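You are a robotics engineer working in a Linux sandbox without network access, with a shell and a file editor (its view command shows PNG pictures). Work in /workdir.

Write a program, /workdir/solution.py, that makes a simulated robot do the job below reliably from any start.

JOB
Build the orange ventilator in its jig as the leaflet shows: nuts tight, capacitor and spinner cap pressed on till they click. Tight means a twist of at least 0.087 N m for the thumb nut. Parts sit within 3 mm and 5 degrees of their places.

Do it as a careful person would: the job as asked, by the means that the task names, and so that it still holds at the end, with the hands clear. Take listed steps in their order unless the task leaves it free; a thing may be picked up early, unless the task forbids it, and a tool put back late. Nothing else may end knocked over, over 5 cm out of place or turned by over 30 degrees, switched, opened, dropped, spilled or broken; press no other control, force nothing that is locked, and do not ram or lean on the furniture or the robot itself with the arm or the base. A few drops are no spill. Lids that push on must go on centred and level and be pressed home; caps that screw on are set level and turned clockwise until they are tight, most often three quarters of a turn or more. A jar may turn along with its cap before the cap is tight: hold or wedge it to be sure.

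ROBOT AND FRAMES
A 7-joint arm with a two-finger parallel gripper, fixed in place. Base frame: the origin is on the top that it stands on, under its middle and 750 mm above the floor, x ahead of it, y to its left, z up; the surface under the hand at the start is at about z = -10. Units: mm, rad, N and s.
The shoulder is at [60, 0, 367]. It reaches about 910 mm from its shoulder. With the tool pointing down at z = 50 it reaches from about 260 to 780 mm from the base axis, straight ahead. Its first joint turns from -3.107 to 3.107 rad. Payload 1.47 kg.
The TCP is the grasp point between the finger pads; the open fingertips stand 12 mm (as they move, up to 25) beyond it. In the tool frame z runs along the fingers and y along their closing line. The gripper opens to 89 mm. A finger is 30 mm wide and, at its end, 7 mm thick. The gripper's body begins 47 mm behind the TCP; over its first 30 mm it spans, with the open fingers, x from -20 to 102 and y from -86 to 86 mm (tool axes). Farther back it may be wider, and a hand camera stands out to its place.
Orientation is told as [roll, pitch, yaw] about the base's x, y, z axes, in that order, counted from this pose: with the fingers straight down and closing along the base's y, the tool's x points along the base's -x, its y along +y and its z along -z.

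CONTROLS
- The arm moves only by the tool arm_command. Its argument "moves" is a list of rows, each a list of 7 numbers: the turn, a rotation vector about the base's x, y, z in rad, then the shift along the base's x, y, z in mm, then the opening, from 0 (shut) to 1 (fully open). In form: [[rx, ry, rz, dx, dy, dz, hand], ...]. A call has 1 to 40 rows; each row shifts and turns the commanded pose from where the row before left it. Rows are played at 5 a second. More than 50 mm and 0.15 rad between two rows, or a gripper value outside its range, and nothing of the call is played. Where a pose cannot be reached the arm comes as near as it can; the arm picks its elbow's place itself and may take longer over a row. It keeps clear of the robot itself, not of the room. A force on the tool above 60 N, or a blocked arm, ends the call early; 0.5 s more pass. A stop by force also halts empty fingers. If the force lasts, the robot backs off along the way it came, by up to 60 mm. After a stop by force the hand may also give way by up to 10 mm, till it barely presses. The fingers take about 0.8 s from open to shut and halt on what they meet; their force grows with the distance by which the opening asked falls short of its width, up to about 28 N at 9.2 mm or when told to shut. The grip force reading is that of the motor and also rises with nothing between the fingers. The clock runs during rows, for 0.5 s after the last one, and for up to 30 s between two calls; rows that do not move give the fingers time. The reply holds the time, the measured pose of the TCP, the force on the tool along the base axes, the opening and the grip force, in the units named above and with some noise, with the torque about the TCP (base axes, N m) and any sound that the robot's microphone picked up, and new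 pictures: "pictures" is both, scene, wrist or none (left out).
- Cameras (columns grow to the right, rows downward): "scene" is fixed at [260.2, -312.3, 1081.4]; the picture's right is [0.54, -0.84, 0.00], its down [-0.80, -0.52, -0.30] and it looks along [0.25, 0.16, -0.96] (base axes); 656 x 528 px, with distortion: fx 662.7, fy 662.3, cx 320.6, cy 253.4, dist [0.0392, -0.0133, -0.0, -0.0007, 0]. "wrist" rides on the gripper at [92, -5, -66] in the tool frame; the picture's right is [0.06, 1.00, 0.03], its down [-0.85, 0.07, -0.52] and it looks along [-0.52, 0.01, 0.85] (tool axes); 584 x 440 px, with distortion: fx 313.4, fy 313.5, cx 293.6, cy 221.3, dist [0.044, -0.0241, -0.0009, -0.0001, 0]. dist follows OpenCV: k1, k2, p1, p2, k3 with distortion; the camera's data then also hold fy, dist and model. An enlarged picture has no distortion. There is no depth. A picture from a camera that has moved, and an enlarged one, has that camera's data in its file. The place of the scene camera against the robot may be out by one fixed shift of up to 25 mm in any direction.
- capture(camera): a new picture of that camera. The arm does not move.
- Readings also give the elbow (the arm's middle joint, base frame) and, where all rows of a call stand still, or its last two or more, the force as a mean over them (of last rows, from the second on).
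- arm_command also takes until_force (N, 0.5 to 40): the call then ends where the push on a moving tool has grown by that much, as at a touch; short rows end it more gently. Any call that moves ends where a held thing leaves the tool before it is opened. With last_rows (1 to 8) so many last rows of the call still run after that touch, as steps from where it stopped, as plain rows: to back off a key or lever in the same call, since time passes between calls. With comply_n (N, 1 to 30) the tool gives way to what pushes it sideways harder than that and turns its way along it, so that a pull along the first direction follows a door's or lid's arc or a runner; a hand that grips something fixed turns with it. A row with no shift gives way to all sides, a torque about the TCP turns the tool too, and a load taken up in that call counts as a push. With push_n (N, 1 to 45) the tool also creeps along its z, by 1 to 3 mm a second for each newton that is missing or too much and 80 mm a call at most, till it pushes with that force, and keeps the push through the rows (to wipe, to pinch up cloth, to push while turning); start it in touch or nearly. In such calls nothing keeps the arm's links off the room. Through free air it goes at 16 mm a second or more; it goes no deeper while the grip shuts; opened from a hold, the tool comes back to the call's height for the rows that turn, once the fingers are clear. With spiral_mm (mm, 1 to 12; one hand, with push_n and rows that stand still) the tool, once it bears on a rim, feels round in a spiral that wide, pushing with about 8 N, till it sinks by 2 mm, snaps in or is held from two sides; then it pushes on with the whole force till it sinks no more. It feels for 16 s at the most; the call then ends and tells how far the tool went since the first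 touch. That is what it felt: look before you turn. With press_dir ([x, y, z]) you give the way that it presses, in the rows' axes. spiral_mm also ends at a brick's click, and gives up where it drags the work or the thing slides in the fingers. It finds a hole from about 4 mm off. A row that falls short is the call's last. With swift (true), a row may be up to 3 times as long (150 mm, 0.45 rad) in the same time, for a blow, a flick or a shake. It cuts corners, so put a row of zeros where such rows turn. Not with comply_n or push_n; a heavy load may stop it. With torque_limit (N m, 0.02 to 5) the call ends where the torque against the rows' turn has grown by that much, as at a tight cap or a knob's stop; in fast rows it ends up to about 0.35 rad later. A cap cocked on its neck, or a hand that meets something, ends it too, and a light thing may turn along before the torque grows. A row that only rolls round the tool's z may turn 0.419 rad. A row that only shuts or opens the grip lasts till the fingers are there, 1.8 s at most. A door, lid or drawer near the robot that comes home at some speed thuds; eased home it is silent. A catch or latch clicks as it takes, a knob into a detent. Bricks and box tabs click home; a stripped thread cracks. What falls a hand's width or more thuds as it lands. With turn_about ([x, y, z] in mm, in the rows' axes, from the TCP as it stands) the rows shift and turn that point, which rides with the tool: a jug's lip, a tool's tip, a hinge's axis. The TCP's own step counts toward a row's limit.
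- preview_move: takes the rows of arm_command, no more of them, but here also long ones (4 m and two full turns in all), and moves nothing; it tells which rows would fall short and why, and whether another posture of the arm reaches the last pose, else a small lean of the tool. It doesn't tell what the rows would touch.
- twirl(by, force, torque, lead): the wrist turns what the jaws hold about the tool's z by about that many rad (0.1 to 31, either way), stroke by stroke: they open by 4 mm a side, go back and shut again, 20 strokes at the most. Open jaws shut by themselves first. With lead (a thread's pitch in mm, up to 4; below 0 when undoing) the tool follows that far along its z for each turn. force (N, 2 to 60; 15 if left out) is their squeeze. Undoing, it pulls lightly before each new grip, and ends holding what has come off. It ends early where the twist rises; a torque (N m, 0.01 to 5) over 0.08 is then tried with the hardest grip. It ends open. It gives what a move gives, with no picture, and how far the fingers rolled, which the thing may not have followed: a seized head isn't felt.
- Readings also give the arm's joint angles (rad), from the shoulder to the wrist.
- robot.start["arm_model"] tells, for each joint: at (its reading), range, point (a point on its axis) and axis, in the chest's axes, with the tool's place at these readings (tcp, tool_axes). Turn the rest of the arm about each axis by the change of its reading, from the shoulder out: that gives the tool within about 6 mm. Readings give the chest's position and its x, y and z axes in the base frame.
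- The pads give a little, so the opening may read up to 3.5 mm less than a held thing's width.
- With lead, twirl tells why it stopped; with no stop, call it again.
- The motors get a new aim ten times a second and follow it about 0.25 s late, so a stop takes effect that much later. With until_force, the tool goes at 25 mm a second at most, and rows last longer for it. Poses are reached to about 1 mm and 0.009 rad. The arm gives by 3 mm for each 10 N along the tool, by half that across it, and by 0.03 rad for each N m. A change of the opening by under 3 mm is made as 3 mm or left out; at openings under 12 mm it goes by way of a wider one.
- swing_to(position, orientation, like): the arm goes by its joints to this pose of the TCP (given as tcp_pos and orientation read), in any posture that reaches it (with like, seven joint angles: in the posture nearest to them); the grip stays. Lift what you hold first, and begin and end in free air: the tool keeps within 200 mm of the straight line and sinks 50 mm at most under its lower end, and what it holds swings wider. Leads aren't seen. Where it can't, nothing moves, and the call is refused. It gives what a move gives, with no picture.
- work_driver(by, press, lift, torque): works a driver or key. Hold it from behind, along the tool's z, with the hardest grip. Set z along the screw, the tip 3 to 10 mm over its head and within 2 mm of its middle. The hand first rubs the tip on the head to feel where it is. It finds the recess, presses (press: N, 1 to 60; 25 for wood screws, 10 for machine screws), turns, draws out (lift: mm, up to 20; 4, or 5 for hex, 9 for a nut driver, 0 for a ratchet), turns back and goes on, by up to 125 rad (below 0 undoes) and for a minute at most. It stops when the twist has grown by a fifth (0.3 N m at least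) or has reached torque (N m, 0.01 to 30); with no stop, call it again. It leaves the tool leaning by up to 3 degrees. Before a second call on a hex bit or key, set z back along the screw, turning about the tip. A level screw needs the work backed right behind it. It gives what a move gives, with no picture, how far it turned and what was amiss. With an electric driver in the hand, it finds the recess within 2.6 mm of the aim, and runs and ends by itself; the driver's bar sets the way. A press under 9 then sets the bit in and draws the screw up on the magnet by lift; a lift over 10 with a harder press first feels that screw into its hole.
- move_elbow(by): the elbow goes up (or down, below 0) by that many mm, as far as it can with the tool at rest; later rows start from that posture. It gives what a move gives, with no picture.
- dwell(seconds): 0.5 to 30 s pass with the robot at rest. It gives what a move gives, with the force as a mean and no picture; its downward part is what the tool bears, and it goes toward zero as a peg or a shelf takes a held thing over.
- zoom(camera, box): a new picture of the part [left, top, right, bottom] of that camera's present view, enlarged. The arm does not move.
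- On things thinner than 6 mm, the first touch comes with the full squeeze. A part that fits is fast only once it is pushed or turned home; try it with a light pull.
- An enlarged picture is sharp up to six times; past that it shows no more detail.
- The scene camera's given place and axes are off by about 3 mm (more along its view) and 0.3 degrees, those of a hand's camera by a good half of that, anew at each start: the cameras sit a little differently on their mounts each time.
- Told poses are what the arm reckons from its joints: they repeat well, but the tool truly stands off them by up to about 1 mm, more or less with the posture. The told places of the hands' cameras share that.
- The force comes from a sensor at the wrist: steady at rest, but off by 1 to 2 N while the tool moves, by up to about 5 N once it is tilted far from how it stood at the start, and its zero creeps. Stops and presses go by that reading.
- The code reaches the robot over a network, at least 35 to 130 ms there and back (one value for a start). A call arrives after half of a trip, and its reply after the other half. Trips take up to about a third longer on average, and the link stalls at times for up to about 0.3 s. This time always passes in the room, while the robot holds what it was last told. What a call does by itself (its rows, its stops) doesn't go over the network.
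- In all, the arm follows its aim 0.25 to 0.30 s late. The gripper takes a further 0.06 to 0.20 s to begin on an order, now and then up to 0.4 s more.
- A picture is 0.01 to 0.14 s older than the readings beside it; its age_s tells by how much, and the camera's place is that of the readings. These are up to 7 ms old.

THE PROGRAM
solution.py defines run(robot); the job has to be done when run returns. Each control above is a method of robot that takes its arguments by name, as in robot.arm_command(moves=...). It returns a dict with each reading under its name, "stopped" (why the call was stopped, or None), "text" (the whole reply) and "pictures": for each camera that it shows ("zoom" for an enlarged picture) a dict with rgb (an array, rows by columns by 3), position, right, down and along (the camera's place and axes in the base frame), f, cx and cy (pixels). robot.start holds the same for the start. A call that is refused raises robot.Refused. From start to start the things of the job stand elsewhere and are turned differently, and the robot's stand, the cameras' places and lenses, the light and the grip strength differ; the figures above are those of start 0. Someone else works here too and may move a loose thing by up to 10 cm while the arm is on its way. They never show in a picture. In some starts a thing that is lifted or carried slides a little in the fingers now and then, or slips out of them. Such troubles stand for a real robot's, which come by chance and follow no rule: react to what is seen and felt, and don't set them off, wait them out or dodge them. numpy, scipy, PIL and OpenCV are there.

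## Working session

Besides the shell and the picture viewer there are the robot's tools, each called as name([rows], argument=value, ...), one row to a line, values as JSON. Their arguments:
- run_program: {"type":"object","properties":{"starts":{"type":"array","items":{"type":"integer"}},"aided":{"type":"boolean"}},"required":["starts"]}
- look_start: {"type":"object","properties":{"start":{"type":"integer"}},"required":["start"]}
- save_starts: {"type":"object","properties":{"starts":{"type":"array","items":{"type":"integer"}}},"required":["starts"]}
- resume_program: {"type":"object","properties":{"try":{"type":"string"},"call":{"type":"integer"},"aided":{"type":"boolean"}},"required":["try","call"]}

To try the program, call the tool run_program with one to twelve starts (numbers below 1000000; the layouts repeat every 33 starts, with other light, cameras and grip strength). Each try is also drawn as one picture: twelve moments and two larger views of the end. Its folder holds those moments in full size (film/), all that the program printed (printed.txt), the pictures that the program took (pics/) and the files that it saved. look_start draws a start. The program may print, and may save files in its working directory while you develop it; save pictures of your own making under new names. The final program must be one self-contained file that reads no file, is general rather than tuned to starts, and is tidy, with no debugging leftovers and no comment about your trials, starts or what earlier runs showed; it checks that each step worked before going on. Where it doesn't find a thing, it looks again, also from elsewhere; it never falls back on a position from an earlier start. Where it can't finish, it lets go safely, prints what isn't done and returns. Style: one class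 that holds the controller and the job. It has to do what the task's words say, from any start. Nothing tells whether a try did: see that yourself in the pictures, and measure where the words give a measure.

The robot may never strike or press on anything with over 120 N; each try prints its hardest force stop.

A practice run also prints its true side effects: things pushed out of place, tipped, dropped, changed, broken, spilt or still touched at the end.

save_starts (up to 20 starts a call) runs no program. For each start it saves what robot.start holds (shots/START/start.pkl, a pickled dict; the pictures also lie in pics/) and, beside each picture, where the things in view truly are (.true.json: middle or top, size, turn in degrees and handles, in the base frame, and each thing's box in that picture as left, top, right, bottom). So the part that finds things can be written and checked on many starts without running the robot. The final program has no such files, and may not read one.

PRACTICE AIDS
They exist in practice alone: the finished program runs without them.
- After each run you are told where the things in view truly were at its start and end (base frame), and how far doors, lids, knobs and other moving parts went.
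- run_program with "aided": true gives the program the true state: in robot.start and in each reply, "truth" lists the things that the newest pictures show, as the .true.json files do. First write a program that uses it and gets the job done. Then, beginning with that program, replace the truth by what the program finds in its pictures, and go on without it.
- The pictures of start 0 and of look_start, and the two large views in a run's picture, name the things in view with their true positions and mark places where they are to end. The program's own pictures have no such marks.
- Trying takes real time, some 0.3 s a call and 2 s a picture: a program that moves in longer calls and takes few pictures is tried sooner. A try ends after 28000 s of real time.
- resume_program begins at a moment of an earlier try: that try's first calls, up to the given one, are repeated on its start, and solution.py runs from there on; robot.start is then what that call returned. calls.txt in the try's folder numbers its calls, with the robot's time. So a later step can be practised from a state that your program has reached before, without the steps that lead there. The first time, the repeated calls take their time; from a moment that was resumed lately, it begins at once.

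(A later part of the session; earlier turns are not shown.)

View /workdir/tmp/m1.png

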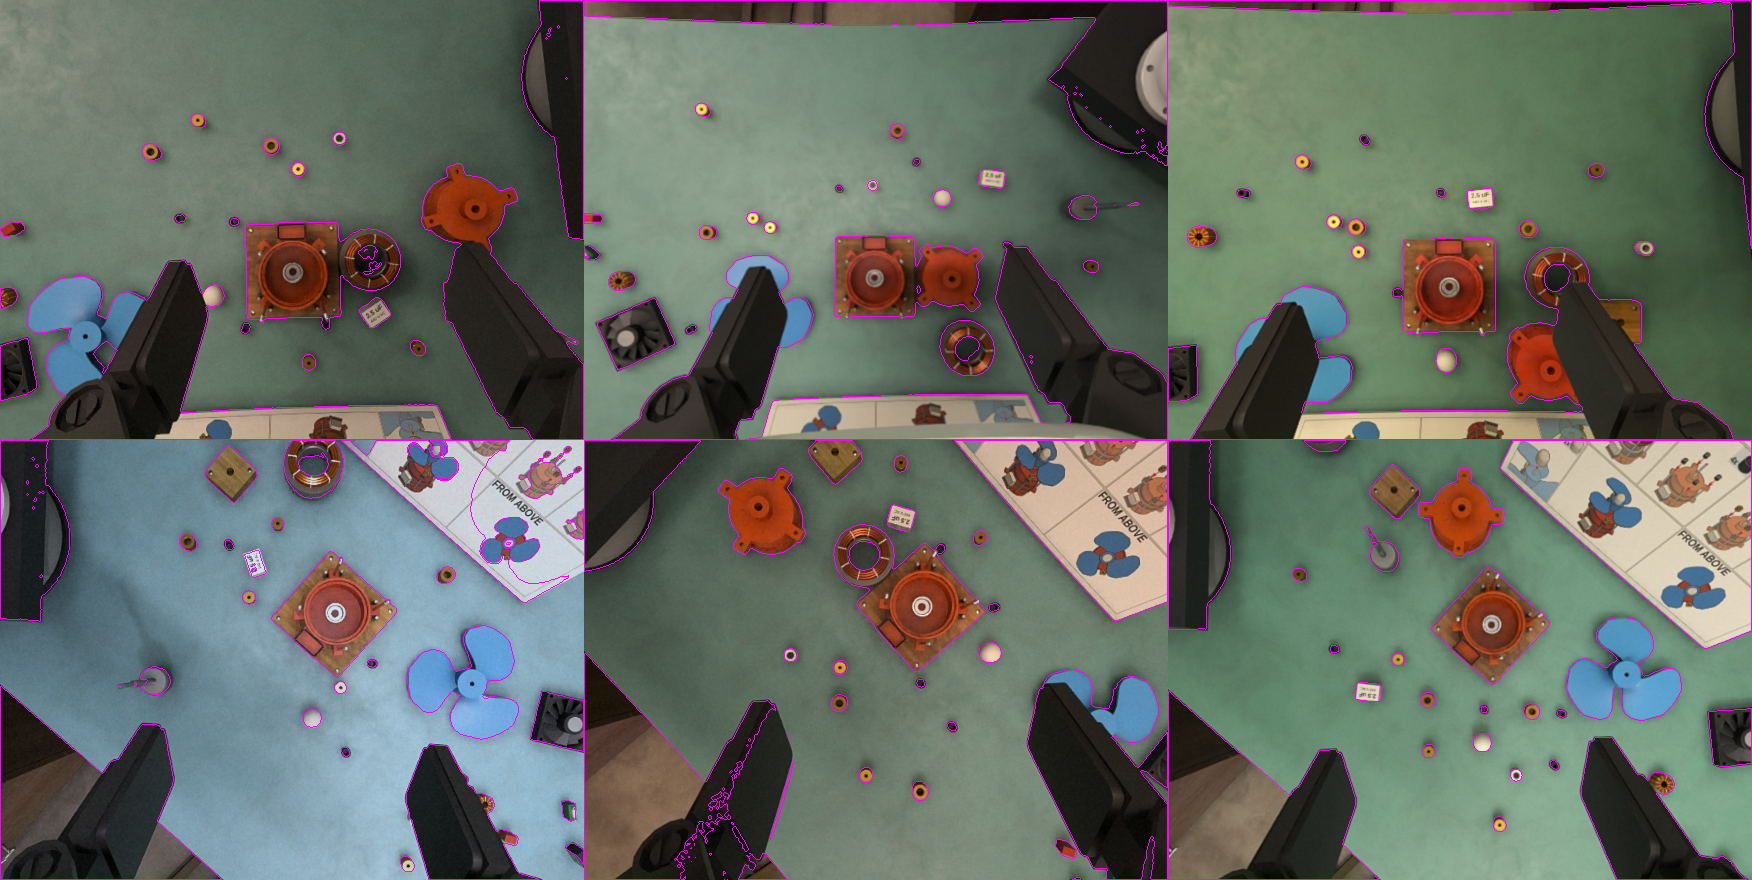

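```bash
cd /workdir && ls -la . src dev runs && wc -l src/* dev/* && cat src/a_head.py src/b_geom.py
```

```text
.:
total 84
drwxr-xr-x 10 agent agent  4096 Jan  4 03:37 .
drwxr-xr-x 22 root  root   4096 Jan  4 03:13 ..
drwxr-xr-x  2 agent agent  4096 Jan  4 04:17 __pycache__
drwxr-xr-x  2 agent agent  4096 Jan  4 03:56 dev
drwxr-xr-x  2 agent agent  4096 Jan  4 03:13 pics
drwxr-xr-x 30 agent agent  4096 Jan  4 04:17 runs
drwxr-xr-x 22 agent agent  4096 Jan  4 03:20 shots
-rw-r--r--  1 agent agent 43260 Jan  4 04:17 solution.py
drwxr-xr-x  2 agent agent  4096 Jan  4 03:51 src
drwxr-xr-x  3 agent agent  4096 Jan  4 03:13 start0
drwxr-xr-x  2 agent agent  4096 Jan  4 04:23 tmp

dev:
total 56
drwxr-xr-x  2 agent agent 4096 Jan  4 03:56 .
drwxr-xr-x 10 agent agent 4096 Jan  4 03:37 ..
-rw-r--r--  1 agent agent 6238 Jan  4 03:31 base.py
-rwxr-xr-x  1 agent agent   92 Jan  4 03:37 build.sh
-rw-r--r--  1 agent agent  500 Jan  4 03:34 e1.py
-rw-r--r--  1 agent agent 5309 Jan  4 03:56 harness.py
-rwxr-xr-x  1 agent agent  297 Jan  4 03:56 lg.sh
-rw-r--r--  1 agent agent  645 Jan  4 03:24 mont.py
-rw-r--r--  1 agent agent 3728 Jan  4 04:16 off.py
-rw-r--r--  1 agent agent 1241 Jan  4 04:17 t1.py
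-rw-r--r--  1 agent agent 1945 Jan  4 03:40 t_collect.py
-rw-r--r--  1 agent agent 1745 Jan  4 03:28 util.py

runs:
total 120
drwxr-xr-x 30 agent agent 4096 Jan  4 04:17 .
drwxr-xr-x 10 agent agent 4096 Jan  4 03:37 ..
drwxr-xr-x  4 agent agent 4096 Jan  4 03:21 002_start3
drwxr-xr-x  4 agent agent 4096 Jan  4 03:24 003_start3
drwxr-xr-x  4 agent agent 4096 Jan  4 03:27 004_start3
drwxr-xr-x  4 agent agent 4096 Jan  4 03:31 005_start3
drwxr-xr-x  4 agent agent 4096 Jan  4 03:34 006_start0
drwxr-xr-x  4 agent agent 4096 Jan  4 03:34 006_start8
drwxr-xr-x  4 agent agent 4096 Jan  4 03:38 007_start0
drwxr-xr-x  4 agent agent 4096 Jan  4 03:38 007_start1
drwxr-xr-x  4 agent agent 4096 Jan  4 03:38 007_start10
drwxr-xr-x  4 agent agent 4096 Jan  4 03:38 007_start11
drwxr-xr-x  4 agent agent 4096 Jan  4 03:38 007_start14
drwxr-xr-x  4 agent agent 4096 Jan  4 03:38 007_start15
drwxr-xr-x  4 agent agent 4096 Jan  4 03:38 007_start18
drwxr-xr-x  4 agent agent 4096 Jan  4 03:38 007_start19
drwxr-xr-x  4 agent agent 4096 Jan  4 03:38 007_start5
drwxr-xr-x  4 agent agent 4096 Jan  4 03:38 007_start8
drwxr-xr-x  4 agent agent 4096 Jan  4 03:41 008_start0
drwxr-xr-x  4 agent agent 4096 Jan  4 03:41 008_start19
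drwxr-xr-x  4 agent agent 4096 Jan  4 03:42 008_start3
drwxr-xr-x  4 agent agent 4096 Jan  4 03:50 009_start3
drwxr-xr-x  4 agent agent 4096 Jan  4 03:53 010_start3
drwxr-xr-x  4 agent agent 4096 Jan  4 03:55 011_start3
drwxr-xr-x  3 agent agent 4096 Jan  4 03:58 012_start3
drwxr-xr-x  4 agent agent 4096 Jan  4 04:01 013_start3
drwxr-xr-x  4 agent agent 4096 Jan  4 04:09 014_start3
drwxr-xr-x  4 agent agent 4096 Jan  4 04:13 015_start3
drwxr-xr-x  4 agent agent 4096 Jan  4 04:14 016_start3
drwxr-xr-x  4 agent agent 4096 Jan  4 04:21 017_start3

src:
total 60
drwxr-xr-x  2 agent agent  4096 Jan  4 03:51 .
drwxr-xr-x 10 agent agent  4096 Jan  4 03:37 ..
-rw-r--r--  1 agent agent   602 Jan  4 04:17 a_head.py
-rw-r--r--  1 agent agent  4124 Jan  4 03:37 b_geom.py
-rw-r--r--  1 agent agent 11729 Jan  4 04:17 c_fit.py
-rw-r--r--  1 agent agent  1989 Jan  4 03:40 d_find.py
-rw-r--r--  1 agent agent  1766 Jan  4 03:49 d_hand.py
-rw-r--r--  1 agent agent 11669 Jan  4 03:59 e_arm.py
-rw-r--r--  1 agent agent  4831 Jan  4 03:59 f_handle.py
   20 src/a_head.py
  124 src/b_geom.py
  261 src/c_fit.py
   38 src/d_find.py
   32 src/d_hand.py
  212 src/e_arm.py
   90 src/f_handle.py
  108 dev/base.py
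    2 dev/build.sh
   13 dev/e1.py
   98 dev/harness.py
    3 dev/lg.sh
   13 dev/mont.py
   58 dev/off.py
   26 dev/t1.py
   39 dev/t_collect.py
   31 dev/util.py
 1168 total
"""Assembles the orange ventilator in its jig, in the order of the leaflet.

Lengths are in mm, angles in rad and forces in N, in the robot's base frame.
Sizes of parts are nominal; the kit's own scale is measured on the jig.
"""
from types import SimpleNamespace

import cv2
import numpy as np
from scipy import ndimage
from scipy.spatial.transform import Rotation

UP = np.array([0.0, 0.0, 1.0])
TOOL_DOWN = np.diag([-1.0, 1.0, -1.0])
SHOULDER = np.array([60.0, 0.0])
FULL_GAP = 89.0
TRAVEL_HEIGHT = 260.0

STUD_CIRCLE, STUD_TOP = 53.12, 104.6
POCKET_OUT, POCKET_FLOOR, POCKET_TOP = 58.0, 31.0, 37.3


# ---------------------------------------------------------------- geometry

def turn(vector):
    return Rotation.from_rotvec(vector).as_matrix()


def turn_vector(matrix):
    return Rotation.from_matrix(matrix).as_rotvec()


def wrap(angle, period=2 * np.pi):
    return (angle + period / 2) % period - period / 2


def heading(angle):
    angle = np.asarray(angle, float)
    return np.stack([np.cos(angle), np.sin(angle), 0 * angle], -1)


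def bearing(vector):
    return float(np.arctan2(vector[1], vector[0]))


def unit(vector):
    return vector / np.linalg.norm(vector, axis=-1, keepdims=True)


def point(xy, z):
    return np.array([xy[0], xy[1], z], float)


def apart(a, b):
    return float(np.hypot(a[0] - b[0], a[1] - b[1]))


def tool_axes(side, lean=0.0):
    """Fingers down, the camera toward the bearing `side`, the wrist leaning that way by `lean`."""
    return turn(UP * (side + np.pi)) @ turn([0.0, -lean, 0.0]) @ TOOL_DOWN


def side_of(axes):
    return bearing(axes[:, 1]) + np.pi / 2


def tip_reach(gap):
    """How far the fingertips stand beyond the TCP at this opening."""
    return np.sqrt(57.0 ** 2 - ((gap - 16.0) / 2) ** 2) - 31.5


# ---------------------------------------------------------------- pictures

def make_view(picture):
    return SimpleNamespace(
        rgb=picture["rgb"], eye=np.array(picture["position"], float),
        axes=np.array([picture["right"], picture["down"], picture["along"]], float).T,
        focal=np.array([picture["f"], picture.get("fy", picture["f"])]),
        middle=np.array([picture["cx"], picture["cy"]]), dist=picture.get("dist"), tones=None)


def remount(view, fix):
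    """The view with its camera shifted by fix[:3] and turned by fix[3:], in its own axes."""
    moved = SimpleNamespace(**vars(view))
    moved.eye, moved.axes = view.eye + view.axes @ fix[:3], view.axes @ turn(fix[3:])
    return moved


def distort(xy, dist):
    k1, k2, p1, p2, k3 = dist
    x, y = xy[..., 0], xy[..., 1]
    r = np.minimum(x * x + y * y, 2.5)
    return np.stack([x * k + 2 * p1 * x * y + p2 * (r + 2 * x * x),
                     y * k + p1 * (r + 2 * y * y) + 2 * p2 * x * y], -1)


def project(view, points):
    local = (points - view.eye) @ view.axes
    xy = local[..., :2] / np.maximum(local[..., 2:], 1.0)
    return view.middle + view.focal * (xy if view.dist is None else distort(xy, view.dist))


def on_level(view, pixels, z):
    """Where the rays of these pixels meet the level z."""
    seen = xy = (np.asarray(pixels, float) - view.middle) / view.focal
    for _ in range(0 if view.dist is None else 6):
        xy = xy + seen - distort(xy, view.dist)
    rays = xy @ view.axes[:, :2].T + view.axes[:, 2]
    return view.eye + rays * ((z - view.eye[2]) / np.minimum(rays[..., 2:], -1e-3))


def in_frame(view, pixels, margin=0.0):
    size = np.array(view.rgb.shape[1::-1]) - 1
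    return ((pixels >= margin) & (pixels <= size - margin)).all(-1)


def sample(image, pixels):
    flat = pixels.reshape(pixels.shape[0], -1, 2).astype(np.float32)
    values = cv2.remap(image, flat, None, cv2.INTER_LINEAR, borderMode=cv2.BORDER_REPLICATE)
    return values.reshape(pixels.shape[:-1] + image.shape[2:])


def tones(view):
    """Lightness, red against green and blue against green, all as logarithms."""
    if view.tones is None:
        smooth = cv2.GaussianBlur(view.rgb.astype(np.float32), (0, 0), 0.8)
        red, green, blue = np.moveaxis(np.log(smooth + 12), -1, 0)
        view.tones = np.dstack([(red + green + blue) / 3, red - green, blue - green])
    return view.tones


def level_grid(centre, half, step):
    """Points on a level square about the centre, rows along y and columns along x."""
    line = np.arange(-half, half + step / 2, step)
    x, y = np.meshgrid(line, line)
    return np.asarray(centre, float) + np.stack([x, y, 0 * x], -1)


def disc_mean(image, radius):
    n = int(np.ceil(radius))
    x, y = np.mgrid[-n:n + 1, -n:n + 1]
    disc = (np.hypot(x, y) <= radius).astype(np.float32)
    return cv2.filter2D(image.astype(np.float32), -1, disc / disc.sum())
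```

```bash
cd /workdir && cat src/c_fit.py
```

```text
# ---------------------------------------------------------------- outlines
# An outline is a function of the eye's place in a part's own frame. It gives the
# edges seen from there, a row for each point: its place and the edge's direction.

def circle(radius, z, count=48, centre=(0.0, 0.0)):
    angles = (np.arange(count) + 0.5) * 2 * np.pi / count
    return np.hstack([point(centre, z) + radius * heading(angles), heading(angles + np.pi / 2)])


def near_arc(eye, radius, z, count=48, sign=1):
    edge = circle(radius, z, count)
    return edge[sign * (edge[:, :2] @ eye[:2] - radius ** 2) > 0]


def line(start, end, count):
    start, end = np.array(start, float), np.array(end, float)
    share = (np.arange(count)[:, None] + 0.5) / count
    return np.hstack([start + share * (end - start), np.tile(unit(end - start), (count, 1))])


def flanks(eye, radius, low, high, count, centre=(0.0, 0.0)):
    """The two contour lines of an upright cylinder."""
    offset = eye[:2] - centre
    spread = np.arccos(min(1.0, radius / max(np.hypot(*offset), 1e-6)))
    feet = [point(centre, 0) + radius * heading(bearing(offset) + s * spread) for s in (-1, 1)]
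    return np.vstack([line(foot + low * UP, foot + high * UP, count) for foot in feet])


def dome(eye, radius, top, count, centre=(0.0, 0.0)):
    """The upper contour of a ball."""
    middle = point(centre, top - radius)
    across = unit(np.cross(UP, eye - middle))
    over = np.cross(unit(eye - middle), across)
    angles = np.linspace(0.3, np.pi - 0.3, count)[:, None]
    return np.hstack([middle + radius * (np.cos(angles) * across + np.sin(angles) * over),
                      np.cos(angles) * over - np.sin(angles) * across])


def stud_places():
    """The studs in the jig's frame, whose x points at the capacitor's pocket."""
    return STUD_CIRCLE * heading(np.pi / 4 + np.arange(4) * np.pi / 2)


def thread_edges(eye, stud):
    return np.vstack([flanks(eye, 2.4, STUD_TOP - 12, STUD_TOP - 4, 8, stud[:2]), dome(eye, 2.4, STUD_TOP, 12, stud[:2])])


def studs_outline(eye):
    return np.vstack([np.vstack([thread_edges(eye, stud), flanks(eye, 2.05, 60, 88, 8, stud[:2])]) for stud in stud_places()])


def seat_outline(eye):
    return np.vstack([circle(14.33, 26.1, 72), circle(5.42, 20.3, 36)])


def jig_outline(eye):
    return np.vstack([seat_outline(eye), studs_outline(eye)])


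def ring_outline(radius, height, bore, foot=True):
    def outline(eye):
        edges = [circle(radius, height, 60), circle(bore, height, 30), flanks(eye, radius, height / 3, height - 1, 5)]
        return np.vstack(edges + [near_arc(eye, radius, 0.0, 30)] * foot)
    return outline


def box_outline(length, width, height):
    half = np.array([length, width, height]) / 2

    def outline(eye):
        facing = np.sign(eye - half * UP) * (np.abs(eye - half * UP) > half)
        edges = []
        for axis in range(3):
            a, b = (axis + 1) % 3, (axis + 2) % 3
            for sign_a, sign_b in ((-1, -1), (-1, 1), (1, -1), (1, 1)):
                if facing[a] == sign_a or facing[b] == sign_b:
                    middle, along = half * UP, np.eye(3)[axis] * (half[axis] - 2)
                    middle[a], middle[b] = middle[a] + sign_a * half[a], middle[b] + sign_b * half[b]
                    edges.append(line(middle - along, middle + along, int(half[axis])))
        return np.vstack(edges)
    return outline


def cap_outline(eye):
    """A low cylinder under a flattened dome."""
    stretch, waist = np.array([1.0, 1.0, 10.0 / 14.0]), 12.0 * UP
    sight = (eye - waist) / stretch / 14.0
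    share = 1 / (sight @ sight)
    across = unit(np.cross(UP, sight))
    over = np.cross(unit(sight), across)
    angles = np.arange(60)[:, None] * np.pi / 30
    rim = sight * share + np.sqrt(1 - share) * (np.cos(angles) * across + np.sin(angles) * over)
    contour = np.hstack([waist + 14.0 * rim * stretch, (np.cos(angles) * over - np.sin(angles) * across) * stretch])
    return np.vstack([contour[rim[:, 2] > 0], flanks(eye, 14.0, 1, 12, 6), near_arc(eye, 14.0, 0.0, 60)])


def stator_outline(eye):
    return np.vstack([circle(42.6, 27.6, 120), near_arc(eye, 21.6, 27.6, 48, -1), flanks(eye, 42.6, 10, 26, 5)])


def shaft_outline(eye):
    return np.vstack([flanks(eye, 4.78, 72, 87, 10), flanks(eye, 2.85, 92, 116, 16), near_arc(eye, 4.78, 88.4, 20),
                      circle(1.7, 118.7, 16)])


def rotor_outline(eye):
    return np.vstack([circle(18.1, 34.4, 60), circle(21.0, 31.0, 60), flanks(eye, 21.0, 10, 30, 8),
                      flanks(eye, 4.75, 38, 66, 12), shaft_outline(eye)])


def shell_outline(eye):
    edges = [circle(14.4, 46.4, 48), circle(5.2, 46.4, 24)]
    rim = circle(42.8, 32.3, 96)
    edges.append(rim[np.abs(rim[:, :2]).min(1) > 10])
    lug = np.vstack([circle(2.9, 32.3, 12, (STUD_CIRCLE, 0)), line((45, 7.5, 32.3), (61, 7.5, 32.3), 6),
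                     line((45, -7.5, 32.3), (61, -7.5, 32.3), 6), line((62, -7, 32.3), (62, 7, 32.3), 6)])
    return np.vstack(edges + [(lug.reshape(-1, 3) @ turn(UP * k * np.pi / 2)).reshape(-1, 6) for k in range(4)])


def hub_outline(eye):
    return np.vstack([circle(20.85, 20.7, 72), circle(3.1, 20.7, 36)])


def kind(outline, radius, height, width, tips):
    """A kind of part: its size, the width at which it is held and the fingertips' height on it."""
    return SimpleNamespace(outline=outline, radius=radius, height=height, width=width, tips=tips)


KINDS = {
    "lying capacitor": kind(box_outline(24.4, 33.8, 16.4), 20.0, 17.0, 34.0, 3.0),
    "capacitor": kind(box_outline(16.4, 33.8, 24.4), 18.0, 25.0, 34.0, 9.0),
    "bush": kind(ring_outline(10.22, 13.0, 5.87), 10.2, 13.0, 20.4, 6.8),
    "stator": kind(stator_outline, 42.6, 36.0, 71.2, 28.6),
    "rotor": kind(rotor_outline, 21.0, 119.5, 9.5, 58.0),
    "spacer": kind(ring_outline(8.5, 11.3, 6.0), 8.5, 11.5, 17.0, 4.5),
    "front shell": kind(shell_outline, 62.0, 46.4, 28.8, 33.8),
    "grommet": kind(ring_outline(7.03, 9.3, 3.6), 7.0, 9.3, 14.1, 1.5),
    "nut": kind(ring_outline(8.4, 12.0, 2.65, foot=False), 8.5, 12.0, 17.0, 3.5),
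    "impeller": kind(hub_outline, 90.0, 20.7, 41.7, 14.0),
    "cap": kind(cap_outline, 14.0, 22.0, 28.0, 2.5),
}


# ---------------------------------------------------------------- fitting outlines to pictures

def make_pose(place, yaw=0.0, scale=1.0):
    return SimpleNamespace(place=np.array(place, float), axes=turn(UP * yaw), scale=scale, match=0.0)


def shifted(pose, step):
    """The pose after a shift step[:3], a turn step[3:6] and a growth step[6]."""
    return SimpleNamespace(place=pose.place + step[:3], axes=turn(step[3:6]) @ pose.axes,
                           scale=pose.scale + step[6], match=pose.match)


def placed(pose, local):
    return pose.place + pose.scale * np.asarray(local, float) @ pose.axes.T


def drawn(view, outline, pose):
    """The outline's points that this view shows: in the part's frame, as pixels, and their normals."""
    edges = outline((view.eye - pose.place) @ pose.axes / pose.scale)
    pixels = project(view, placed(pose, edges[:, :3]))
    along = project(view, placed(pose, edges[:, :3] + 0.05 * edges[:, 3:])) - pixels
    normals = unit(along[:, ::-1] * [1, -1] + 1e-12)
    keep = in_frame(view, pixels, 2)
    return edges[keep, :3], pixels[keep], normals[keep]


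def contrast(difference):
    """The strength of an edge; a change of hue counts for more than one of lightness."""
    return np.sqrt(np.square(difference) @ np.float32([1, 4, 4]))


def edge_offsets(view, pixels, normals, reach):
    """How far along each normal the likeliest edge lies, and whether there is one."""
    steps = np.arange(-reach - 1.5, reach + 1.51, 0.25)
    values = sample(tones(view), pixels[:, None] + steps[None, :, None] * normals[:, None])
    strength, steps = contrast(values[:, 10:] - values[:, :-10]), steps[5:-5]
    peak = (strength[:, 1:-1] >= strength[:, :-2]) & (strength[:, 1:-1] > strength[:, 2:])
    strength, steps = strength[:, 1:-1] * peak, steps[1:-1]
    best = (np.sqrt(strength) * np.exp(-0.5 * (steps / reach) ** 2)).argmax(1)
    return steps[best], strength[np.arange(len(best)), best] > 0.07


def fit(views, outline, pose, freedom, reaches=(8, 5, 3, 2), mount=None):
    """Draws the pose onto the edges in the views.

    `freedom` holds the expected errors of the pose, a row of seven numbers (see `shifted`) for each.
    With `mount`, the expected errors of the camera's mount, a fix for these is found too.
    """
    freedom = np.atleast_2d(np.array(freedom, float))
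    count = len(freedom)

    def state(x):
        fix = None if mount is None else x[count:] * mount
        return shifted(pose, x[:count] @ freedom), views if fix is None else [remount(v, fix) for v in views], fix

    def errors(x, marks):
        now, cameras, _ = state(x)
        return np.concatenate([((project(camera, placed(now, local)) - seen) * normals).sum(1)
                               for camera, (local, seen, normals) in zip(cameras, marks)])

    for view in views:
        tones(view)
    x = np.zeros(count + (0 if mount is None else 6))
    match = 0.0
    for reach in reaches:
        now, cameras, _ = state(x)
        marks, total = [], 0
        for camera in cameras:
            local, pixels, normals = drawn(camera, outline, now)
            total += len(local)
            if len(local):
                offsets, found = edge_offsets(camera, pixels, normals, reach)
                local, pixels, normals = local[found], (pixels + offsets[:, None] * normals)[found], normals[found]
            marks.append((local, pixels, normals))
        error = errors(x, marks)
        if len(error) < 8:
            match = 0.0
            break
        slopes = np.array([errors(x + 1e-3 * e, marks) - error for e in np.eye(len(x))]).T / 1e-3
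        step = np.zeros(len(x))
        for _ in range(8):
            weight = 0.3 / (1 + ((error + slopes @ step) / max(0.5, reach / 5)) ** 2)
            step = -np.linalg.solve(slopes.T * weight @ slopes + np.eye(len(x)), slopes.T * weight @ error + x)
        x = x + step
        match = float((np.abs(errors(x, marks)) < 1.2).sum() / total)
    found, _, fix = state(x)
    found.match, found.fix = match, fix
    return found


def freedom(across=0.0, up=0.0, tilt=0.0, yaw=0.0, scale=0.0):
    spread = np.array([across, across, up, tilt, tilt, yaw, scale])
    return np.diag(spread)[spread > 0]


def sweep(view, outline, pose, radius):
    """Slides the pose level, by up to `radius`, to where most of its outline lies on edges."""
    _, pixels, normals = drawn(view, outline, pose)
    if len(pixels) < 8:
        return pose
    middle = project(view, pose.place)
    span = int(min(radius * view.focal[0] / ((pose.place - view.eye) @ view.axes[:, 2]), 260)) + 2
    smooth = cv2.GaussianBlur(tones(view), (0, 0), 1.5)
    by_y, by_x = np.gradient(smooth, axis=(0, 1))
    sectors = np.round(np.arctan2(normals[:, 1], normals[:, 0]) / np.pi * 8).astype(int) % 8
    score = np.zeros((2 * span + 1, 2 * span + 1), np.float32)
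    for sector in set(sectors):
        c, s = heading(sector * np.pi / 8)[:2].astype(np.float32)
        clear = np.maximum(contrast(c * by_x + s * by_y) - contrast(c * by_y - s * by_x), 0)
        edge = np.pad(clear / (clear + 0.02), span)
        for u, v in np.round(pixels[sectors == sector]).astype(int):
            score += edge[v:v + 2 * span + 1, u:u + 2 * span + 1]
    v, u = np.unravel_index(score.argmax(), score.shape)
    level = placed(pose, outline((view.eye - pose.place) @ pose.axes / pose.scale)[:, :3].mean(0))
    middle = project(view, level)
    return shifted(pose, np.r_[on_level(view, middle + [u - span, v - span], level[2]) - level, 0, 0, 0, 0])
```

```bash
cd /workdir && cat src/d_find.py src/d_hand.py src/e_arm.py
```

```text
# ---------------------------------------------------------------- finding things

def jig_sightings(view, level):
    """Places where a red bowl stands on a warm-coloured plate, the likeliest first."""
    step = 2.0
    grid = level_grid([400, -100, level], 700, step)
    pixels = project(view, grid)
    tone, seen = sample(tones(view), pixels), in_frame(view, pixels)
    red, warm = np.clip((tone[..., 1] - 0.3) / 0.25, 0, 1) * seen, (tone[..., 1] > 0.05) * seen

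    def band(image, inner, outer):
        return (disc_mean(image, outer / step) * outer ** 2
                - disc_mean(image, inner / step) * inner ** 2) / (outer ** 2 - inner ** 2)

    bowl = band(red, 17, 46)
    score = (bowl - 0.5 * disc_mean(red, 11 / step) + 0.5 * band(warm, 48, 60) - 0.5 * band(warm, 95, 130)
             - 0.5 * band(red, 50, 58)) * (bowl > 0.5)
    found = []
    while score.max() > 0.2 and len(found) < 3:
        place = grid[np.unravel_index(score.argmax(), score.shape)]
        found.append(place)
        score[np.linalg.norm(grid - place, axis=-1) < 70] = 0
    return found


def pocket_bearing(view, centre, table):
    """The way from the jig's axis to the dark walls of the capacitor's pocket, and how dark they are."""
    corners = [point((POCKET_OUT + a * 10, b * 18.8), POCKET_TOP - 2) for a, b in ((-1, -1), (1, -1), (1, 1), (-1, 1))]
    walls = np.vstack([line(a, b, 12)[:, :3] for a, b in zip(corners, corners[1:] + corners[:1])])
    floor = point((POCKET_OUT, 0), POCKET_FLOOR) + (walls - walls.mean(0)) * 0.5
    angles = np.radians(np.arange(0.0, 360.0, 1.0))
    poses = [make_pose(point(centre, table), angle) for angle in angles]
    wall_tone, floor_tone = (sample(tones(view), project(view, np.array([placed(p, part) for p in poses])))
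                             for part in (walls, floor))
    score = np.minimum(floor_tone[..., 1], 0.8).mean(1) + (floor_tone - wall_tone)[..., :2].sum(-1).mean(1)
    return angles[score.argmax()], float(score.max())


# ---------------------------------------------------------------- room for the hand

def hand_boxes(gap, closed):
    """The hand as boxes in the tool's frame: least corner, greatest corner, and the room that each wants."""
    tip, inner = tip_reach(closed), gap / 2
    boxes = [((-37, -50, -150), (37, 50, -75), 15), ((-25, -50, -75), (25, 50, -45), 10),
             ((-14, -min(inner + 49, 86), -85), (14, min(inner + 49, 86), -38), 12),
             ((-55, -16, -117), (-33, 16, -78), 15), ((20, -25, -110), (107, 18, -58), 15),
             ((-50, -50, -300), (50, 50, -150), 25)]
    for low, high, near, far in ((closed / 2 + 1, inner + 7, tip - 8, tip), (closed / 2 + 1, inner + 13, tip - 38, tip - 8),
                                 (inner, inner + 30, -40, tip - 38)):
        boxes += [((-15, low, near), (15, high, far), 6), ((-15, -high, near), (15, -low, far), 6)]
    return [np.array(column, float) for column in zip(*boxes)]


def crowding(obstacles, place, axes, gap, closed):
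    """How badly the hand would be hemmed in at this pose: 0 with room all round, 1 or more at a touch."""
    low, high, room = hand_boxes(gap, closed)
    local = (obstacles[np.linalg.norm(obstacles - place, axis=1) < 330] - place) @ axes
    if not len(local):
        return 0.0
    clear = np.maximum(low[:, None] - local, local - high[:, None]).max(-1).min(1)
    return float((np.maximum(1 - clear / room, 0) ** 2).sum())


def column_points(place, radius, height):
    """Points over the surface of an upright cylinder."""
    rings = [circle(radius, z, max(8, int(radius * 1.5))) for z in np.arange(height, 0, -8.0)]
    rings += [circle(r, height, max(4, int(r * 1.5))) for r in np.arange(radius - 5, 0, -5.0)]
    return place + np.vstack(rings)[:, :3]


class Trouble(Exception):
    """A step went wrong."""


class Assembler:
    """Drives the robot through the job."""

    def __init__(self, robot):
        self.robot = robot
        self.model = robot.start["arm_model"]
        self.aim_axes = np.eye(3)
        self.note(robot.start)
        self.opening = self.gap
        self.lens = make_view(robot.start["pictures"]["wrist"])
        self.lens_place = (self.lens.eye - self.tcp) @ self.axes
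        self.lens_axes = self.axes.T @ self.lens.axes
        self.mount_fix = np.zeros(6)
        self.table, self.scale = -6.0, 1.0
        self.jig = None
        self.things, self.clutter, self.built = [], np.zeros((0, 3)), []
        self.held = None

    # ------------------------------------------------------------ the arm

    def note(self, reply):
        self.reply = reply
        self.tcp = np.array(reply["tcp_pos"], float)
        self.axes = Rotation.from_euler("xyz", reply["orientation"]).as_matrix() @ TOOL_DOWN
        self.joints = np.array(reply["joint angles"], float)
        self.force = np.array(reply["wrist_force"], float)
        self.gap = float(reply["finger_gap"])
        self.aim = self.tcp
        if np.linalg.norm(turn_vector(self.axes @ self.aim_axes.T)) > 0.012:
            self.aim_axes = self.axes
        return reply

    def forward(self, joints):
        """The tool's place and axes at these joint angles, and each joint's axis and a point on it."""
        turned, shift = np.eye(3), np.array(self.robot.start["chest position"], float)
        lines, points = [], []
        for axis, pivot, angle in zip(unit(np.array(self.model["axis"])), np.array(self.model["point"]),
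                                      joints - self.model["at"]):
            lines.append(turned @ axis)
            points.append(turned @ pivot + shift)
            own = cv2.Rodrigues(axis * angle)[0]
            shift, turned = shift + turned @ (pivot - own @ pivot), turned @ own
        return (turned @ self.model["tcp"] + shift, turned @ np.array(self.model["tool_axes"]).T,
                np.array(lines), np.array(points))

    def posture(self, place, axes):
        """Joint angles for this pose with the elbow straight up; None where they come near a limit."""
        azimuth = bearing(place[:2] - SHOULDER)
        joints = np.array([azimuth, 0.4, 0.0, 1.9, 0.0, 0.9, wrap(azimuth - side_of(axes))])
        free = [0, 1, 3, 4, 5, 6]
        for _ in range(40):
            at, now, lines, points = self.forward(joints)
            error = np.r_[(place - at) / 300, cv2.Rodrigues(axes @ now.T)[0].ravel()]
            if np.linalg.norm(error) < 5e-4:
                joints[6] = wrap(joints[6])
                low, high = np.array(self.model["range"]).T
                roomy = (joints > low + 0.05).all() and (joints < high - 0.05).all() and joints[3] > 0.55
                return joints if roomy else None
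            slopes = np.vstack([np.cross(lines, at - points).T / 300, lines.T])[:, free]
            step = slopes.T @ np.linalg.solve(slopes @ slopes.T + 1e-3 * np.eye(6), error)
            joints[free] += step * min(1.0, 0.4 / np.abs(step).max())
        return None

    def play(self, rows, **options):
        for first in range(0, len(rows), 40):
            self.note(self.robot.arm_command(moves=np.array(rows[first:first + 40], float).tolist(), **options))
            if self.reply["stopped"]:
                break
        return self.reply["stopped"]

    def rows_to(self, place, axes, step=45.0):
        shift, twist = place - self.aim, turn_vector(axes @ self.aim_axes.T)
        count = int(max(1, np.ceil(np.linalg.norm(shift) / step), np.ceil(np.linalg.norm(twist) / 0.14)))
        self.aim, self.aim_axes = np.array(place, float), axes
        return [[*twist / count, *shift / count, self.opening / FULL_GAP]] * count

    def still(self, count):
        return [[0, 0, 0, 0, 0, 0, self.opening / FULL_GAP]] * count

    def move(self, place=None, axes=None, step=45.0, rest=1, **options):
        """A straight move; tells why it was stopped, if it was."""
        rows = self.rows_to(self.tcp if place is None else place, self.aim_axes if axes is None else axes, step)
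        return self.play(rows + self.still(0 if options else rest), **options)

    def way_across(self, place, axes):
        """Poses on the way to this one, round the robot's base, with the wrist turning within its range."""
        start, first, last = self.aim, side_of(self.aim_axes), side_of(axes)
        from_azimuth, to_azimuth = bearing(start[:2] - SHOULDER), bearing(place[:2] - SHOULDER)
        first = from_azimuth - self.joints[6] + wrap(first - from_azimuth + self.joints[6])
        last = to_azimuth + wrap(last - to_azimuth)
        leans = [turn_vector(tool_axes(side).T @ a) for side, a in ((first, self.aim_axes), (last, axes))]
        nearest = min(300.0, apart(start, SHOULDER), apart(place, SHOULDER))
        count = int(np.ceil(max(np.linalg.norm(place - start) / 42, abs(last - first) / 0.14,
                                np.linalg.norm(leans[1] - leans[0]) / 0.1, 1)))
        for share in np.arange(1, count + 1) / count:
            at = start + (place - start) * share
            out = at[:2] - SHOULDER
            at[:2] = SHOULDER + unit(out) * max(np.linalg.norm(out), nearest)
            yield at, tool_axes(first + (last - first) * share) @ turn(leans[0] + (leans[1] - leans[0]) * share)

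    def overhead(self, place, axes):
        """A place over this one that is clear of all on the table and within reach."""
        above = point(place, max(place[2], self.table + TRAVEL_HEIGHT))
        outward = heading(bearing(place[:2] - SHOULDER))
        for shift in (0, -15, 15, -30, 30, -50, 50, -80, 80, -120):
            if self.posture(above + shift * outward, axes) is not None:
                return above + shift * outward
        return above

    def raise_elbow(self):
        """Takes the elbow back to straight up where it has drifted aside."""
        joints = self.posture(self.aim, self.aim_axes)
        if abs(self.joints[2]) > 0.3 and joints is not None:
            angles = Rotation.from_matrix(self.aim_axes @ TOOL_DOWN).as_euler("xyz")
            try:
                self.note(self.robot.swing_to(position=self.aim.tolist(), orientation=angles.tolist(), like=joints.tolist()))
            except self.robot.Refused:
                self.note(self.robot.move_elbow(by=150))

    def follow(self, poses):
        stopped = self.play([row for at, axes in poses for row in self.rows_to(at, axes, 49.0)])
        if stopped or np.linalg.norm(self.tcp - poses[-1][0]) > 10:
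            raise Trouble("the arm did not get where it was sent")

    def travel(self, place, axes):
        """Goes to a pose over the top of all that stands on the table."""
        place = np.array(place, float)
        if np.linalg.norm(place - self.aim) > 25 or np.linalg.norm(turn_vector(axes @ self.aim_axes.T)) > 0.15:
            self.follow([(self.overhead(self.aim, self.aim_axes), self.aim_axes)])
            self.follow(list(self.way_across(self.overhead(place, axes), axes)))
            self.raise_elbow()
        self.follow([(place, axes), (place, axes)])

    # ------------------------------------------------------------ the cameras

    def picture(self, camera="wrist"):
        view = make_view(self.robot.capture(camera=camera)["pictures"][camera])
        return remount(view, self.mount_fix) if camera == "wrist" else view

    def wrist_view(self):
        """The wrist camera where it is now, without a new picture."""
        view = SimpleNamespace(**vars(self.lens))
        view.eye, view.axes = self.tcp + self.axes @ self.lens_place, self.axes @ self.lens_axes
        return remount(view, self.mount_fix)

    def close_up(self, points, margin):
        """An enlarged wrist picture that takes in these points and a margin about them."""
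        view, points = self.wrist_view(), np.atleast_2d(points)
        pixels = project(view, points)
        pad = margin * view.focal[0] / max(((points - view.eye) @ view.axes[:, 2]).min(), 50.0)
        size = np.array(view.rgb.shape[1::-1])
        low, high = np.clip(pixels.min(0) - pad, 0, size - 20), np.clip(pixels.max(0) + pad, 20, size)
        box = [int(v) for v in (*low, *np.maximum(high, low + 20))]
        return remount(make_view(self.robot.zoom(camera="wrist", box=box)["pictures"]["zoom"]), self.mount_fix)

    def look_down(self, target, height, side):
        """Takes the wrist camera over the target, looking straight down, as near to `side` as can be reached."""
        for pull in (0, 60, 120, 200):
            eye = point(target[:2] - pull * unit(target[:2] - SHOULDER), self.table + height)
            for offset in sorted(np.arange(-3.0, 3.1, 0.25), key=abs):
                down = -heading(side + offset)
                axes = np.array([np.cross(down, -UP), down, -UP]).T @ self.lens_axes.T
                place = eye - axes @ self.lens_place
                if self.posture(place, axes) is not None:
                    return self.travel(place, axes)
        raise Trouble("no view from above can be reached")

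    def look_at(self, target, distance, side):
        """Puts the target in the middle of the wrist camera's picture, with the fingers down."""
        axes = tool_axes(side)
        self.travel(target - axes @ (self.lens_axes[:, 2] * distance + self.lens_place), axes)

    # ------------------------------------------------------------ the jig

    def sight_jig(self, guess):
        """Looks down on a place; the jig's pose and the picture of it if it is there."""
        self.look_down(guess, 330, bearing(guess[:2] - SHOULDER) + 1.6)
        for place in jig_sightings(self.picture(), self.table + 34)[:2]:
            view = self.close_up(place, 80)
            for centre in jig_sightings(view, self.table + 34)[:1]:
                seat = sweep(view, seat_outline, make_pose(point(centre, self.table)), 10)
                seat = fit([view], seat_outline, seat, freedom(across=2, up=3, scale=0.03), (5, 3, 2))
                pose = make_pose(seat.place, pocket_bearing(view, seat.place, self.table)[0])
                pose = fit([view], jig_outline, pose, freedom(across=2, up=5, yaw=0.03, scale=0.03), (12, 9, 6, 4, 3, 2))
                if pose.match > 0.55:
                    return pose, view
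        return None, None

    def find_jig(self):
        """Finds the jig, and from views all round it the kit's scale, the table and the camera's true mount."""
        guesses = jig_sightings(make_view(self.robot.start["pictures"]["scene"]), 25)[:2]
        guesses += [point(SHOULDER, 0) + 470 * heading(azimuth) for azimuth in (-0.2, 0.5, -0.9, 0.15, -0.55, -1.3)]
        for guess in guesses:
            pose, top = self.sight_jig(guess)
            if pose is not None:
                break
        else:
            raise Trouble("the jig was not found")
        azimuth, views = bearing(pose.place[:2] - SHOULDER), [top]
        for side, distance, aside in ((2.5, 230, 0), (1.1, 300, 60), (-1.1, 300, -60), (-2.5, 230, 0)):
            self.look_at(pose.place + 60 * UP + aside * heading(azimuth + side + np.pi / 2), distance, azimuth + side)
            views.append(self.close_up(np.vstack([placed(pose, stud_places() + STUD_TOP * UP), pose.place + 20 * UP]), 14))
        self.jig = fit(views, jig_outline, pose, freedom(across=3, up=5, yaw=0.03, scale=0.03),
                       (18, 14, 10, 7, 5, 4, 3, 2, 2), mount=np.array([2, 2, 2, 0.003, 0.003, 0.003]))
        self.mount_fix, self.table, self.scale = self.jig.fix, self.jig.place[2], self.jig.scale
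        return views
```

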